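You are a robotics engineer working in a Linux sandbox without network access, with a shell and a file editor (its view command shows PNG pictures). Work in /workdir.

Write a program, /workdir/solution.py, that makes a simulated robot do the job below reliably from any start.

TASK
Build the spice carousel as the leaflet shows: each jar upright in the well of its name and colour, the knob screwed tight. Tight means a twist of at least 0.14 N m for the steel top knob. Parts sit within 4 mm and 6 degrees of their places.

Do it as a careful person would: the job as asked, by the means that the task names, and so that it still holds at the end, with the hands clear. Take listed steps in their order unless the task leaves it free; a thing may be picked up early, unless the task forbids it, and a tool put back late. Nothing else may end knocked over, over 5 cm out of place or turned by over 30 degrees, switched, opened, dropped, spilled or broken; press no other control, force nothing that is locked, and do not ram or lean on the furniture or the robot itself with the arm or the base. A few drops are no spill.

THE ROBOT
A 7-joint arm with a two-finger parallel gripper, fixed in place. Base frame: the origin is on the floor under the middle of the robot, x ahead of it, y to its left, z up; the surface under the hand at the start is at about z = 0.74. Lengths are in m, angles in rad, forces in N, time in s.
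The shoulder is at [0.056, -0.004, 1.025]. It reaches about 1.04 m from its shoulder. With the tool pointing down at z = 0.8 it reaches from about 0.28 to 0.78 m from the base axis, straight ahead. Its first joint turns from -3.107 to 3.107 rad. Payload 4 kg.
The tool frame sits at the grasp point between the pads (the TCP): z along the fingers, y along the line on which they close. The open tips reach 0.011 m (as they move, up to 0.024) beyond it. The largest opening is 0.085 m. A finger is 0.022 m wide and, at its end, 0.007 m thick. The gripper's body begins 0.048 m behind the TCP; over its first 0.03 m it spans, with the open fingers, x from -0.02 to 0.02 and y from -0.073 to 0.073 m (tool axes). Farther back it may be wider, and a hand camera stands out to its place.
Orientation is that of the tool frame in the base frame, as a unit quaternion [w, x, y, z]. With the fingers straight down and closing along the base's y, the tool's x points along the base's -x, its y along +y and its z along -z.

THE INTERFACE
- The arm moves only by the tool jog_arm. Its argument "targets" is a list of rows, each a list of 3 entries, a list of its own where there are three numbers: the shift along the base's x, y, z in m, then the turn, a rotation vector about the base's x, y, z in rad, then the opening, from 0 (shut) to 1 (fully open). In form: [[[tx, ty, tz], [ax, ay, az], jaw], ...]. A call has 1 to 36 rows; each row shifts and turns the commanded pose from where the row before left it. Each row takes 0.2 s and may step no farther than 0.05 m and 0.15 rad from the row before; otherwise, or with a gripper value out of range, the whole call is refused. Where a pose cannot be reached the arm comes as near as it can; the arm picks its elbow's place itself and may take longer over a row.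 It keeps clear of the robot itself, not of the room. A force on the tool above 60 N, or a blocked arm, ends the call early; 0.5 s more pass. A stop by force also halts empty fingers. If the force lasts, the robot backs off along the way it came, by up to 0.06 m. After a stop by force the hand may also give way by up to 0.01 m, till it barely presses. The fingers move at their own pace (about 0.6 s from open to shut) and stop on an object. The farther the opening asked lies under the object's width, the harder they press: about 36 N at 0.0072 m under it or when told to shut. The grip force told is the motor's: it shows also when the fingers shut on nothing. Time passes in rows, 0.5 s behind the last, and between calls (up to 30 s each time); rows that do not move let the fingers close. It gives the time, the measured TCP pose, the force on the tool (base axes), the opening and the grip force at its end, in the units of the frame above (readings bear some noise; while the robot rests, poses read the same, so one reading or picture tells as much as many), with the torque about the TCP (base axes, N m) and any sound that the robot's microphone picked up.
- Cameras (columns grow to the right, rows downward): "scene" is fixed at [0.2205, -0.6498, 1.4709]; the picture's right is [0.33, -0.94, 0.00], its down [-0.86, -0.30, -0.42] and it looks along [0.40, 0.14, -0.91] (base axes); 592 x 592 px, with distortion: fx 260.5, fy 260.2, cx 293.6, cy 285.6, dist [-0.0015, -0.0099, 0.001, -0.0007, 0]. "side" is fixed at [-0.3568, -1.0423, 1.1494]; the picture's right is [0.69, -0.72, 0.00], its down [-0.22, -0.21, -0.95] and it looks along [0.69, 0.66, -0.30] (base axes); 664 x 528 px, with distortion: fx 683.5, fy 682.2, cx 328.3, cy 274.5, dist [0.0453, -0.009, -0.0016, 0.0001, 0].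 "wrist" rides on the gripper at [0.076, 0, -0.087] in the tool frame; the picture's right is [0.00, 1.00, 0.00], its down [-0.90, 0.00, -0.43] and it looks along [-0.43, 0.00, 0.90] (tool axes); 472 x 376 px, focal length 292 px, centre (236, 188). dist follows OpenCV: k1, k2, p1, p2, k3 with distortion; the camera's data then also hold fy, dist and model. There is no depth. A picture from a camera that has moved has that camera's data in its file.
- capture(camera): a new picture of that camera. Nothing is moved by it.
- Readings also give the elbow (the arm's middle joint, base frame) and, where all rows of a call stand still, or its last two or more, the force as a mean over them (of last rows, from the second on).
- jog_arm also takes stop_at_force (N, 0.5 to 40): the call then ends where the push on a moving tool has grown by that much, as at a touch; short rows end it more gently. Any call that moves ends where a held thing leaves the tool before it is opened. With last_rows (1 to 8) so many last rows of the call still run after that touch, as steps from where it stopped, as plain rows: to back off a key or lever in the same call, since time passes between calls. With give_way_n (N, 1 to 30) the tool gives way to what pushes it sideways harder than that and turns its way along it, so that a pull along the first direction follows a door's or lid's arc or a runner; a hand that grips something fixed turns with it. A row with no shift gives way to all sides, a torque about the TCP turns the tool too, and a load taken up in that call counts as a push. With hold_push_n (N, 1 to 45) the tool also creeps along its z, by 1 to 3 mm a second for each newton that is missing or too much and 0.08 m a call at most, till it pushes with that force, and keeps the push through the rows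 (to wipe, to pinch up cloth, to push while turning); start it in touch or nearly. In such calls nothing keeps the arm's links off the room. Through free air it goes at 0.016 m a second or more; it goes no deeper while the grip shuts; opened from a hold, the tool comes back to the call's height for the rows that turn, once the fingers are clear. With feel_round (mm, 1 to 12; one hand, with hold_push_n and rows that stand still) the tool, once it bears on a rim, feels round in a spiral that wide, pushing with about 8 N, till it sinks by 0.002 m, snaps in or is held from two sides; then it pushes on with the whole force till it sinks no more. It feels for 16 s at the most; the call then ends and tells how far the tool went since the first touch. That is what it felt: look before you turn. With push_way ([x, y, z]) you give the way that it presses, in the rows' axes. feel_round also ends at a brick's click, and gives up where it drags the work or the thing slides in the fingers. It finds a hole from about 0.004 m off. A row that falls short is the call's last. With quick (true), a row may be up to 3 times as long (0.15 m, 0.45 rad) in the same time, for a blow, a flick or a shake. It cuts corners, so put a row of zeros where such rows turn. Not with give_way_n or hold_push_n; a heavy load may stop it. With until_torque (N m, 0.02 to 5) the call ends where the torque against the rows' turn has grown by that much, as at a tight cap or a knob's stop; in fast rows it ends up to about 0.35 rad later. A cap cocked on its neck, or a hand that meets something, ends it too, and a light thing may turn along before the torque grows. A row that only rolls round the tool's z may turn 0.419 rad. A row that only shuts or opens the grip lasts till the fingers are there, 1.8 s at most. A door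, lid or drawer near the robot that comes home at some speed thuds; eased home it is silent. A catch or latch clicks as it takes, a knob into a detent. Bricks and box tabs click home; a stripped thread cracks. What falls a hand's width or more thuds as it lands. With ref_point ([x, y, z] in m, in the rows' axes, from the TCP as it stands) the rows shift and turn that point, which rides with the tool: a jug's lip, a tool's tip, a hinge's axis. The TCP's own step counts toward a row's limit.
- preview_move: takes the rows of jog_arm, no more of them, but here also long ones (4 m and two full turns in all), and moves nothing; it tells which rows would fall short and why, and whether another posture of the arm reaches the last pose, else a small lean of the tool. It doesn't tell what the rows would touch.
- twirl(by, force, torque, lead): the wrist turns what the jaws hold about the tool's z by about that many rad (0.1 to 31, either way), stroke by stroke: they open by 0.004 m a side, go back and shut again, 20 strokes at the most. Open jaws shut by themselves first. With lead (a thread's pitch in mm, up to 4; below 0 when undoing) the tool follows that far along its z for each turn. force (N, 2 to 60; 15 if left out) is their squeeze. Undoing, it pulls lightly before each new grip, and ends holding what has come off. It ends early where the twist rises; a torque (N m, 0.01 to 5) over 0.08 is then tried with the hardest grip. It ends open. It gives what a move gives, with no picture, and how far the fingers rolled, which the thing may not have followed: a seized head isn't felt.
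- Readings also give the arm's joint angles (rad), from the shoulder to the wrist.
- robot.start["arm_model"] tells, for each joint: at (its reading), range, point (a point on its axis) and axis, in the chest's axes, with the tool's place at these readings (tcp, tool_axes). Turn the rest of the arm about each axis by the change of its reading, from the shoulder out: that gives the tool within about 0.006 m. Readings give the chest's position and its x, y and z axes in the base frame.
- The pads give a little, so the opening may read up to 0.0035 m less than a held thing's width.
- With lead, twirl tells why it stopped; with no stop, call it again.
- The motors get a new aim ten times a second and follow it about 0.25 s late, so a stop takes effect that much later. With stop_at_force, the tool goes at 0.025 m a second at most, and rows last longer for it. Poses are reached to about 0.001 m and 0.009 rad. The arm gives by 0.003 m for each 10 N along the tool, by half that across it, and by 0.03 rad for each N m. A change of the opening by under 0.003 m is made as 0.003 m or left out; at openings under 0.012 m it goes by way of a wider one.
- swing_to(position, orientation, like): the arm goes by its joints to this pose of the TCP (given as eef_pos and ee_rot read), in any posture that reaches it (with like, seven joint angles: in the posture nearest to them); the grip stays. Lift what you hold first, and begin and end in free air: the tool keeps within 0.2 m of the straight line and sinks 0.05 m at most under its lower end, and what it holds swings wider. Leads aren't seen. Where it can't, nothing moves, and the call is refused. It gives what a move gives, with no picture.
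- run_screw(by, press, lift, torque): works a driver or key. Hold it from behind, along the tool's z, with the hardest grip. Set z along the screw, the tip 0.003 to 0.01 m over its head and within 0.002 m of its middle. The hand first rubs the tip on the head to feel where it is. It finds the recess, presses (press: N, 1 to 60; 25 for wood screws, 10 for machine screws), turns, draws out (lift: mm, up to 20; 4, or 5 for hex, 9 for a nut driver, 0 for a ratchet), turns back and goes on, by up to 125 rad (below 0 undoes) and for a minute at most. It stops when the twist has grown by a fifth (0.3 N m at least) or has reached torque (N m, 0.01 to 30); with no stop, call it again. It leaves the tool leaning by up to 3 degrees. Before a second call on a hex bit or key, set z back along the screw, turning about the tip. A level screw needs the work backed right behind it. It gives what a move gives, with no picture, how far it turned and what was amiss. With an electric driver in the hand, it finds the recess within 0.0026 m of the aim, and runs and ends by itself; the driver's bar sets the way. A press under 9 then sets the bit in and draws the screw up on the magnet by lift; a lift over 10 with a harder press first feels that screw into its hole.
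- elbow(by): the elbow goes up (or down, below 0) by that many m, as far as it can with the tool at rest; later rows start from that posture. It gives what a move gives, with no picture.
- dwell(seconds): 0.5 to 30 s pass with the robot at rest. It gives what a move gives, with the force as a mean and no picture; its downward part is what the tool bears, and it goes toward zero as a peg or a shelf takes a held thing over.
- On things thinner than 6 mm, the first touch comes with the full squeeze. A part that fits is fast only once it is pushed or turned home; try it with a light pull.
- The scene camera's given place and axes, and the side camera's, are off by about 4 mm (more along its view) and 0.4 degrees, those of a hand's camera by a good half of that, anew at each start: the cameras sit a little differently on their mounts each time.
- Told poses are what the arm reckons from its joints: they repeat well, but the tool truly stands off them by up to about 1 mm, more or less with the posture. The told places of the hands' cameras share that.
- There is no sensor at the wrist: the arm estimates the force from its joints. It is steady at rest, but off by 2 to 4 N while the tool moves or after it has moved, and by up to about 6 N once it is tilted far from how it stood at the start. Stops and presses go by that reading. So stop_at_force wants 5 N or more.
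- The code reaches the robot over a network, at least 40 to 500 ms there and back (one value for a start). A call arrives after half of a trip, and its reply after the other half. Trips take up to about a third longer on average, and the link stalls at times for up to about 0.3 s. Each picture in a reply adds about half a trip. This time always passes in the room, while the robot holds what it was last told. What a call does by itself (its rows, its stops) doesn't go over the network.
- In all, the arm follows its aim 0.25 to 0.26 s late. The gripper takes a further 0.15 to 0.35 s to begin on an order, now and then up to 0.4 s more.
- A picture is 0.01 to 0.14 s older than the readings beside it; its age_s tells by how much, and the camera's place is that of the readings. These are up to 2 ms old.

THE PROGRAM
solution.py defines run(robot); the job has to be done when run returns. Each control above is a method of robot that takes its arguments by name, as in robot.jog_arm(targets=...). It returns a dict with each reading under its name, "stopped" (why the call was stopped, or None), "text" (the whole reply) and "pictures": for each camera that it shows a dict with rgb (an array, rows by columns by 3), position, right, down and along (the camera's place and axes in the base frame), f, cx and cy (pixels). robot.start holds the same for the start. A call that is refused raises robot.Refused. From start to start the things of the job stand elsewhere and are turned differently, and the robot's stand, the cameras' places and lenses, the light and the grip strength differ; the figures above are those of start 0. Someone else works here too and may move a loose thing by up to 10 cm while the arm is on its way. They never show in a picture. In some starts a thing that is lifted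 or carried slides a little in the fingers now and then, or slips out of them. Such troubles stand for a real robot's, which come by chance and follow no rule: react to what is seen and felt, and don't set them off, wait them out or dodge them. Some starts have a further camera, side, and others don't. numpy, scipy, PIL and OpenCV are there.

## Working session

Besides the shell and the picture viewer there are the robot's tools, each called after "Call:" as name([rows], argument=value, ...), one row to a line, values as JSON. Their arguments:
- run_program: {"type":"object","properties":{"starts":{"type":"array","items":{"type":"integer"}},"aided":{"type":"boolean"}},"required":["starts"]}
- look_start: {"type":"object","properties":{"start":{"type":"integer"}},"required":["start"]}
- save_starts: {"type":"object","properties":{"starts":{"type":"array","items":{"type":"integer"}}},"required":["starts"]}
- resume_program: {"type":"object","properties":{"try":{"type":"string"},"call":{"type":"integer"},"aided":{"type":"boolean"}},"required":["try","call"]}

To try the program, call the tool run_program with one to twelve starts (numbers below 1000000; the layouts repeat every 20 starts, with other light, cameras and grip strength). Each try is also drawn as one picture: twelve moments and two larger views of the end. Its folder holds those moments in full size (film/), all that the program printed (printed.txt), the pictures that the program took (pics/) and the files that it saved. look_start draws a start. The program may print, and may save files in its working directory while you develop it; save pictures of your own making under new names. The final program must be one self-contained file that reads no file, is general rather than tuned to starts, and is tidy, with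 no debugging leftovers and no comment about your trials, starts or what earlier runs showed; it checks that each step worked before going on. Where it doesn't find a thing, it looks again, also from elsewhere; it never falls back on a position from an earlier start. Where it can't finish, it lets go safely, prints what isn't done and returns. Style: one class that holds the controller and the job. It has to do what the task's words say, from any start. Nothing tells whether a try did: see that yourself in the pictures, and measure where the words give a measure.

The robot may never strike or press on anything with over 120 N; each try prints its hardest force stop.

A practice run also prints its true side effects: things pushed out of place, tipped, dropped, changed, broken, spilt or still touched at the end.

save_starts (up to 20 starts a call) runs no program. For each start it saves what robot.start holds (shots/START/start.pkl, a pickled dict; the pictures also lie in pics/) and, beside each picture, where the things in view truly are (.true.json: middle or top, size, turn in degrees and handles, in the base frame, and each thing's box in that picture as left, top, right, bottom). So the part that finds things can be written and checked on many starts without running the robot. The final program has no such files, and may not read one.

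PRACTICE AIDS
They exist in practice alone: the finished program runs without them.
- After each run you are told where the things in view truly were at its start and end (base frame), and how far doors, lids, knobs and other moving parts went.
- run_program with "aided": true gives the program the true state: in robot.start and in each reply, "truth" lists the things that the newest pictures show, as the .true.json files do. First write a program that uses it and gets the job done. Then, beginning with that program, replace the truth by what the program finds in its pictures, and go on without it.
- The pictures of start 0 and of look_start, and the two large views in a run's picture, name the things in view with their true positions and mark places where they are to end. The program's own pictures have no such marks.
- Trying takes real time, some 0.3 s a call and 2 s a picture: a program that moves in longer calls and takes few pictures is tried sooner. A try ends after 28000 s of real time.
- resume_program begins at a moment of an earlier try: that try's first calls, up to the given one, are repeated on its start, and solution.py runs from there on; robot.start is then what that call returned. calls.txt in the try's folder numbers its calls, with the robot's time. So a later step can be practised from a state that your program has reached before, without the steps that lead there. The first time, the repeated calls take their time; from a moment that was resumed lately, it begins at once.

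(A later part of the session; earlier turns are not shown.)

Call:
run_program(starts=[24,25,26,28,29,30,31,32], aided=true)

```text
start 24: the program ran to its end; ended at 817 s after 342 calls; force stops 0; side effects: none; picture: runs/008_start24/film.png
truly, at the start (base frame, m): carousel base middle [0.451, -0.426, 0.829], turned -134.0 degrees; steel bearing middle [0.428, -0.249, 0.756], turned -134.0 degrees; chili jar middle [0.728, -0.243, 0.781], turned -148.0 degrees; cayenne jar middle [0.606, -0.124, 0.781], turned -125.0 degrees; turmeric jar middle [0.717, -0.132, 0.781], turned -114.0 degrees; sumac jar middle [0.657, -0.073, 0.781], turned -140.0 degrees; pepper jar middle [0.667, -0.184, 0.781], turned -131.0 degrees; walnut tier middle [0.583, -0.291, 0.768], turned -134.0 degrees; thyme jar middle [0.214, -0.647, 0.781], turned -148.0 degrees; juniper jar middle [0.103, -0.639, 0.781], turned -125.0 degrees; salt jar middle [0.164, -0.699, 0.781], turned -114.0 degrees; clove jar middle [0.153, -0.588, 0.781], turned -140.0 degrees; bamboo tier middle [0.32, -0.56, 0.768], turned -134.0 degrees; black spacer middle [0.295, -0.392, 0.778], turned -134.0 degrees; steel top knob middle [0.236, -0.446, 0.776], turned -134.0 degrees; wide grey board middle [0.423, -0.398, 0.746], turned -134.0 degrees
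truly, at the end (base frame, m): carousel base middle [0.451, -0.426, 0.829], turned -134.0 degrees; steel bearing middle [0.451, -0.426, 0.77], turned -133.0 degrees; chili jar middle [0.409, -0.385, 0.808], turned -147.0 degrees; cayenne jar middle [0.399, -0.454, 0.808], turned -124.0 degrees; turmeric jar middle [0.461, -0.485, 0.808], turned -113.0 degrees; sumac jar middle [0.512, -0.435, 0.808], turned -138.0 degrees; pepper jar middle [0.477, -0.373, 0.808], turned -130.0 degrees; walnut tier middle [0.452, -0.426, 0.791], turned -134.0 degrees; thyme jar middle [0.406, -0.387, 0.892], turned -147.0 degrees; juniper jar middle [0.414, -0.472, 0.892], turned -126.0 degrees; salt jar middle [0.498, -0.465, 0.892], turned -114.0 degrees; clove jar middle [0.489, -0.379, 0.892], turned -139.0 degrees; bamboo tier middle [0.452, -0.426, 0.875], turned -130.0 degrees; black spacer middle [0.452, -0.426, 0.833], turned -134.0 degrees; steel top knob middle [0.451, -0.426, 0.916], turned -132.0 degrees

start 25: the program ran to its end; ended at 817 s after 343 calls; force stops 0; side effects: none; picture: runs/008_start25/film.png
truly, at the start (base frame, m): carousel base middle [0.462, -0.446, 0.829], turned -134.0 degrees; steel bearing middle [0.439, -0.27, 0.756], turned -134.0 degrees; chili jar middle [0.738, -0.263, 0.781], turned -148.0 degrees; cayenne jar middle [0.616, -0.144, 0.781], turned -125.0 degrees; turmeric jar middle [0.728, -0.152, 0.781], turned -114.0 degrees; sumac jar middle [0.667, -0.093, 0.781], turned -140.0 degrees; pepper jar middle [0.677, -0.204, 0.781], turned -131.0 degrees; walnut tier middle [0.593, -0.312, 0.768], turned -134.0 degrees; thyme jar middle [0.226, -0.668, 0.781], turned -148.0 degrees; juniper jar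 middle [0.115, -0.661, 0.781], turned -125.0 degrees; salt jar middle [0.176, -0.72, 0.781], turned -114.0 degrees; clove jar middle [0.165, -0.609, 0.781], turned -140.0 degrees; bamboo tier middle [0.331, -0.581, 0.768], turned -134.0 degrees; black spacer middle [0.306, -0.413, 0.778], turned -134.0 degrees; steel top knob middle [0.247, -0.467, 0.776], turned -134.0 degrees
truly, at the end (base frame, m): carousel base middle [0.462, -0.446, 0.829], turned -134.0 degrees; steel bearing middle [0.463, -0.446, 0.77], turned -133.0 degrees; chili jar middle [0.419, -0.406, 0.808], turned -145.0 degrees; cayenne jar middle [0.411, -0.476, 0.808], turned -123.0 degrees; turmeric jar middle [0.474, -0.506, 0.808], turned -122.0 degrees; sumac jar middle [0.523, -0.454, 0.808], turned -137.0 degrees; pepper jar middle [0.488, -0.392, 0.808], turned -128.0 degrees; walnut tier middle [0.463, -0.447, 0.791], turned -133.0 degrees; thyme jar middle [0.421, -0.404, 0.892], turned -143.0 degrees; juniper jar middle [0.42, -0.487, 0.892], turned -121.0 degrees; salt jar middle [0.505, -0.488, 0.892], turned -109.0 degrees; clove jar middle [0.505, -0.403, 0.892], turned -143.0 degrees; bamboo tier middle [0.463, -0.446, 0.875], turned -135.0 degrees; black spacer middle [0.462, -0.446, 0.833], turned -134.0 degrees; steel top knob middle [0.462, -0.446, 0.916], turned -131.0 degrees

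start 26: the program ran to its end; ended at 912 s after 401 calls; force stops 0; side effects: none; picture: runs/008_start26/film.png
truly, at the start (base frame, m): carousel base middle [0.454, -0.429, 0.829], turned -136.0 degrees; steel bearing middle [0.436, -0.252, 0.756], turned -136.0 degrees; chili jar middle [0.736, -0.255, 0.781], turned -150.0 degrees; cayenne jar middle [0.618, -0.132, 0.781], turned -127.0 degrees; turmeric jar middle [0.729, -0.144, 0.781], turned -116.0 degrees; sumac jar middle [0.67, -0.083, 0.781], turned -142.0 degrees; pepper jar middle [0.677, -0.194, 0.781], turned -133.0 degrees; walnut tier middle [0.589, -0.299, 0.768], turned -136.0 degrees; thyme jar middle [0.21, -0.643, 0.781], turned -150.0 degrees; juniper jar middle [0.099, -0.631, 0.781], turned -127.0 degrees; salt jar middle [0.158, -0.693, 0.781], turned -116.0 degrees; clove jar middle [0.151, -0.582, 0.781], turned -142.0 degrees; bamboo tier middle [0.318, -0.559, 0.768], turned -136.0 degrees; black spacer middle [0.299, -0.391, 0.778], turned -136.0 degrees; steel top knob middle [0.238, -0.443, 0.776], turned -136.0 degrees; wide grey board middle [0.426, -0.4, 0.746], turned -136.0 degrees
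truly, at the end (base frame, m): carousel base middle [0.453, -0.429, 0.829], turned -136.0 degrees; steel bearing middle [0.453, -0.43, 0.77], turned -135.0 degrees; chili jar middle [0.413, -0.387, 0.808], turned -151.0 degrees; cayenne jar middle [0.399, -0.455, 0.808], turned -124.0 degrees; turmeric jar middle [0.462, -0.49, 0.808], turned -116.0 degrees; sumac jar middle [0.512, -0.441, 0.808], turned -139.0 degrees; pepper jar middle [0.482, -0.376, 0.808], turned -133.0 degrees; walnut tier middle [0.454, -0.429, 0.791], turned -136.0 degrees; thyme jar middle [0.41, -0.388, 0.892], turned -155.0 degrees; juniper jar middle [0.412, -0.473, 0.892], turned -131.0 degrees; salt jar middle [0.497, -0.47, 0.892], turned -119.0 degrees; clove jar middle [0.494, -0.385, 0.892], turned -144.0 degrees; bamboo tier middle [0.454, -0.429, 0.875], turned -133.0 degrees; black spacer middle [0.453, -0.43, 0.833], turned -126.0 degrees; steel top knob middle [0.453, -0.429, 0.917], turned -132.0 degrees

start 28: the program ran to its end; ended at 809 s after 343 calls; force stops 0; side effects: none; picture: runs/008_start28/film.png
truly, at the start (base frame, m): carousel base middle [0.455, -0.441, 0.829], turned -135.0 degrees; steel bearing middle [0.435, -0.264, 0.756], turned -135.0 degrees; chili jar middle [0.735, -0.264, 0.781], turned -149.0 degrees; cayenne jar middle [0.616, -0.143, 0.781], turned -126.0 degrees; turmeric jar middle [0.727, -0.153, 0.781], turned -115.0 degrees; sumac jar middle [0.667, -0.092, 0.781], turned -141.0 degrees; pepper jar middle [0.675, -0.203, 0.781], turned -132.0 degrees; walnut tier middle [0.589, -0.31, 0.768], turned -135.0 degrees; thyme jar middle [0.213, -0.658, 0.781], turned -149.0 degrees; juniper jar middle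 [0.102, -0.648, 0.781], turned -126.0 degrees; salt jar middle [0.162, -0.708, 0.781], turned -115.0 degrees; clove jar middle [0.154, -0.597, 0.781], turned -141.0 degrees; bamboo tier middle [0.321, -0.573, 0.768], turned -135.0 degrees; black spacer middle [0.3, -0.405, 0.778], turned -135.0 degrees; steel top knob middle [0.239, -0.457, 0.776], turned -135.0 degrees
truly, at the end (base frame, m): carousel base middle [0.455, -0.441, 0.829], turned -136.0 degrees; steel bearing middle [0.456, -0.441, 0.77], turned -134.0 degrees; chili jar middle [0.413, -0.4, 0.808], turned -150.0 degrees; cayenne jar middle [0.402, -0.469, 0.808], turned -126.0 degrees; turmeric jar middle [0.465, -0.501, 0.808], turned -114.0 degrees; sumac jar middle [0.514, -0.452, 0.808], turned -140.0 degrees; pepper jar middle [0.483, -0.388, 0.808], turned -131.0 degrees; walnut tier middle [0.455, -0.442, 0.791], turned -135.0 degrees; thyme jar middle [0.412, -0.4, 0.892], turned -150.0 degrees; juniper jar middle [0.415, -0.486, 0.892], turned -130.0 degrees; salt jar middle [0.5, -0.481, 0.892], turned -118.0 degrees; clove jar middle [0.496, -0.396, 0.892], turned -143.0 degrees; bamboo tier middle [0.455, -0.441, 0.875], turned -132.0 degrees; black spacer middle [0.455, -0.441, 0.833], turned -136.0 degrees; steel top knob middle [0.455, -0.441, 0.917], turned -130.0 degrees

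start 29: the program ran to its end; ended at 1394 s after 622 calls; force stops 0; side effects: none; picture: runs/008_start29/film.png
truly, at the start (base frame, m): carousel base middle [0.452, -0.457, 0.829], turned -136.0 degrees; steel bearing middle [0.433, -0.28, 0.756], turned -136.0 degrees; chili jar middle [0.733, -0.281, 0.781], turned -150.0 degrees; cayenne jar middle [0.614, -0.159, 0.781], turned -127.0 degrees; turmeric jar middle [0.725, -0.17, 0.781], turned -116.0 degrees; sumac jar middle [0.666, -0.109, 0.781], turned -142.0 degrees; pepper jar middle [0.674, -0.22, 0.781], turned -133.0 degrees; walnut tier middle [0.586, -0.326, 0.768], turned -136.0 degrees; thyme jar middle [0.209, -0.672, 0.781], turned -150.0 degrees; juniper jar middle [0.098, -0.661, 0.781], turned -127.0 degrees; salt jar middle [0.157, -0.722, 0.781], turned -116.0 degrees; clove jar middle [0.15, -0.611, 0.781], turned -142.0 degrees; bamboo tier middle [0.317, -0.588, 0.768], turned -136.0 degrees; black spacer middle [0.297, -0.419, 0.778], turned -136.0 degrees; steel top knob middle [0.236, -0.471, 0.776], turned -136.0 degrees; wide grey board middle [0.424, -0.428, 0.746], turned -136.0 degrees
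truly, at the end (base frame, m): carousel base middle [0.452, -0.457, 0.829], turned -136.0 degrees; steel bearing middle [0.452, -0.457, 0.77], turned -135.0 degrees; chili jar middle [0.411, -0.415, 0.808], turned -149.0 degrees; cayenne jar middle [0.398, -0.484, 0.808], turned -127.0 degrees; turmeric jar middle [0.46, -0.516, 0.808], turned -116.0 degrees; sumac jar middle [0.51, -0.467, 0.808], turned -142.0 degrees; pepper jar middle [0.479, -0.404, 0.808], turned -131.0 degrees; walnut tier middle [0.452, -0.457, 0.791], turned -136.0 degrees; thyme jar middle [0.409, -0.414, 0.892], turned -147.0 degrees; juniper jar middle [0.409, -0.499, 0.892], turned -121.0 degrees; salt jar middle [0.494, -0.499, 0.892], turned -112.0 degrees; clove jar middle [0.494, -0.414, 0.892], turned -136.0 degrees; bamboo tier middle [0.452, -0.457, 0.875], turned -135.0 degrees; black spacer middle [0.451, -0.457, 0.833], turned -137.0 degrees; steel top knob middle [0.452, -0.457, 0.917], turned -130.0 degrees

start 30: the program ran to its end; ended at 812 s after 369 calls; force stops 0; side effects: none; picture: runs/008_start30/film.png
truly, at the start (base frame, m): carousel base middle [0.452, -0.434, 0.829], turned -134.0 degrees; steel bearing middle [0.428, -0.258, 0.756], turned -134.0 degrees; chili jar middle [0.727, -0.25, 0.781], turned -148.0 degrees; cayenne jar middle [0.605, -0.132, 0.781], turned -125.0 degrees; turmeric jar middle [0.716, -0.139, 0.781], turned -114.0 degrees; sumac jar middle [0.655, -0.08, 0.781], turned -140.0 degrees; pepper jar middle [0.666, -0.191, 0.781], turned -131.0 degrees; walnut tier middle [0.582, -0.299, 0.768], turned -134.0 degrees; thyme jar middle [0.216, -0.657, 0.781], turned -148.0 degrees; juniper jar middle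 [0.105, -0.65, 0.781], turned -125.0 degrees; salt jar middle [0.166, -0.709, 0.781], turned -114.0 degrees; clove jar middle [0.155, -0.598, 0.781], turned -140.0 degrees; bamboo tier middle [0.321, -0.57, 0.768], turned -134.0 degrees; black spacer middle [0.296, -0.402, 0.778], turned -134.0 degrees; steel top knob middle [0.237, -0.456, 0.776], turned -134.0 degrees; wide grey board middle [0.423, -0.406, 0.746], turned -134.0 degrees
truly, at the end (base frame, m): carousel base middle [0.452, -0.434, 0.829], turned -134.0 degrees; steel bearing middle [0.452, -0.434, 0.77], turned -163.0 degrees; chili jar middle [0.409, -0.394, 0.808], turned -146.0 degrees; cayenne jar middle [0.4, -0.463, 0.808], turned -122.0 degrees; turmeric jar middle [0.463, -0.495, 0.808], turned -112.0 degrees; sumac jar middle [0.512, -0.443, 0.808], turned -137.0 degrees; pepper jar middle [0.479, -0.38, 0.808], turned -138.0 degrees; walnut tier middle [0.452, -0.435, 0.791], turned -134.0 degrees; thyme jar middle [0.408, -0.393, 0.892], turned -149.0 degrees; juniper jar middle [0.412, -0.479, 0.892], turned -128.0 degrees; salt jar middle [0.497, -0.474, 0.892], turned -115.0 degrees; clove jar middle [0.492, -0.389, 0.892], turned -140.0 degrees; bamboo tier middle [0.452, -0.434, 0.875], turned -132.0 degrees; black spacer middle [0.452, -0.435, 0.833], turned -134.0 degrees; steel top knob middle [0.452, -0.434, 0.916], turned -130.0 degrees

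start 31: the program ran to its end; ended at 819 s after 344 calls; force stops 0; side effects: none; picture: runs/008_start31/film.png
truly, at the start (base frame, m): carousel base middle [0.434, -0.444, 0.829], turned -135.0 degrees; steel bearing middle [0.412, -0.267, 0.756], turned -135.0 degrees; chili jar middle [0.712, -0.263, 0.781], turned -149.0 degrees; cayenne jar middle [0.591, -0.144, 0.781], turned -126.0 degrees; turmeric jar middle [0.702, -0.152, 0.781], turned -115.0 degrees; sumac jar middle [0.642, -0.093, 0.781], turned -141.0 degrees; pepper jar middle [0.652, -0.204, 0.781], turned -132.0 degrees; walnut tier middle [0.567, -0.311, 0.768], turned -135.0 degrees; thyme jar middle [0.195, -0.663, 0.781], turned -149.0 degrees; juniper jar middle [0.084, -0.654, 0.781], turned -126.0 degrees; salt jar middle [0.144, -0.714, 0.781], turned -115.0 degrees; clove jar middle [0.135, -0.603, 0.781], turned -141.0 degrees; bamboo tier middle [0.302, -0.577, 0.768], turned -135.0 degrees; black spacer middle [0.278, -0.409, 0.778], turned -135.0 degrees; steel top knob middle [0.218, -0.462, 0.776], turned -135.0 degrees; wide grey board middle [0.406, -0.416, 0.746], turned -135.0 degrees
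truly, at the end (base frame, m): carousel base middle [0.434, -0.444, 0.829], turned -135.0 degrees; steel bearing middle [0.434, -0.445, 0.77], turned -134.0 degrees; chili jar middle [0.392, -0.403, 0.808], turned -148.0 degrees; cayenne jar middle [0.381, -0.472, 0.808], turned -125.0 degrees; turmeric jar middle [0.444, -0.504, 0.808], turned -114.0 degrees; sumac jar middle [0.494, -0.454, 0.808], turned -139.0 degrees; pepper jar middle [0.461, -0.391, 0.808], turned -130.0 degrees; walnut tier middle [0.434, -0.444, 0.791], turned -135.0 degrees; thyme jar middle [0.392, -0.402, 0.892], turned -142.0 degrees; juniper jar middle [0.394, -0.486, 0.892], turned -121.0 degrees; salt jar middle [0.479, -0.485, 0.892], turned -108.0 degrees; clove jar middle [0.476, -0.4, 0.892], turned -134.0 degrees; bamboo tier middle [0.435, -0.444, 0.875], turned -134.0 degrees; black spacer middle [0.435, -0.444, 0.833], turned -135.0 degrees; steel top knob middle [0.434, -0.444, 0.917], turned -129.0 degrees

start 32: the program ran to its end; ended at 840 s after 365 calls; force stops 0; side effects: none; picture: runs/008_start32/film.png
truly, at the start (base frame, m): carousel base middle [0.444, -0.454, 0.829], turned -132.0 degrees; steel bearing middle [0.415, -0.278, 0.756], turned -132.0 degrees; chili jar middle [0.714, -0.261, 0.781], turned -146.0 degrees; cayenne jar middle [0.588, -0.147, 0.781], turned -123.0 degrees; turmeric jar middle [0.699, -0.151, 0.781], turned -112.0 degrees; sumac jar middle [0.637, -0.094, 0.781], turned -138.0 degrees; pepper jar middle [0.651, -0.204, 0.781], turned -129.0 degrees; walnut tier middle [0.571, -0.315, 0.768], turned -132.0 degrees; thyme jar middle [0.216, -0.684, 0.781], turned -146.0 degrees; juniper jar middle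 [0.104, -0.68, 0.781], turned -123.0 degrees; salt jar middle [0.167, -0.737, 0.781], turned -112.0 degrees; clove jar middle [0.153, -0.627, 0.781], turned -138.0 degrees; bamboo tier middle [0.318, -0.593, 0.768], turned -132.0 degrees; black spacer middle [0.287, -0.426, 0.778], turned -132.0 degrees; steel top knob middle [0.23, -0.482, 0.776], turned -132.0 degrees; wide grey board middle [0.415, -0.427, 0.746], turned -132.0 degrees
truly, at the end (base frame, m): carousel base middle [0.391, -0.411, 0.829], turned -131.0 degrees; steel bearing middle [0.391, -0.412, 0.77], turned -132.0 degrees; chili jar middle [0.348, -0.371, 0.808], turned -142.0 degrees; cayenne jar middle [0.339, -0.441, 0.808], turned -120.0 degrees; turmeric jar middle [0.404, -0.471, 0.808], turned -109.0 degrees; sumac jar middle [0.452, -0.419, 0.808], turned -134.0 degrees; pepper jar middle [0.417, -0.357, 0.808], turned -136.0 degrees; walnut tier middle [0.392, -0.411, 0.791], turned -133.0 degrees; thyme jar middle [0.35, -0.369, 0.892], turned -140.0 degrees; juniper jar middle [0.35, -0.454, 0.892], turned -118.0 degrees; salt jar middle [0.435, -0.453, 0.892], turned -107.0 degrees; clove jar middle [0.434, -0.367, 0.892], turned -133.0 degrees; bamboo tier middle [0.392, -0.411, 0.875], turned -134.0 degrees; black spacer middle [0.392, -0.412, 0.833], turned -143.0 degrees; steel top knob middle [0.391, -0.411, 0.916], turned -129.0 degrees
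```

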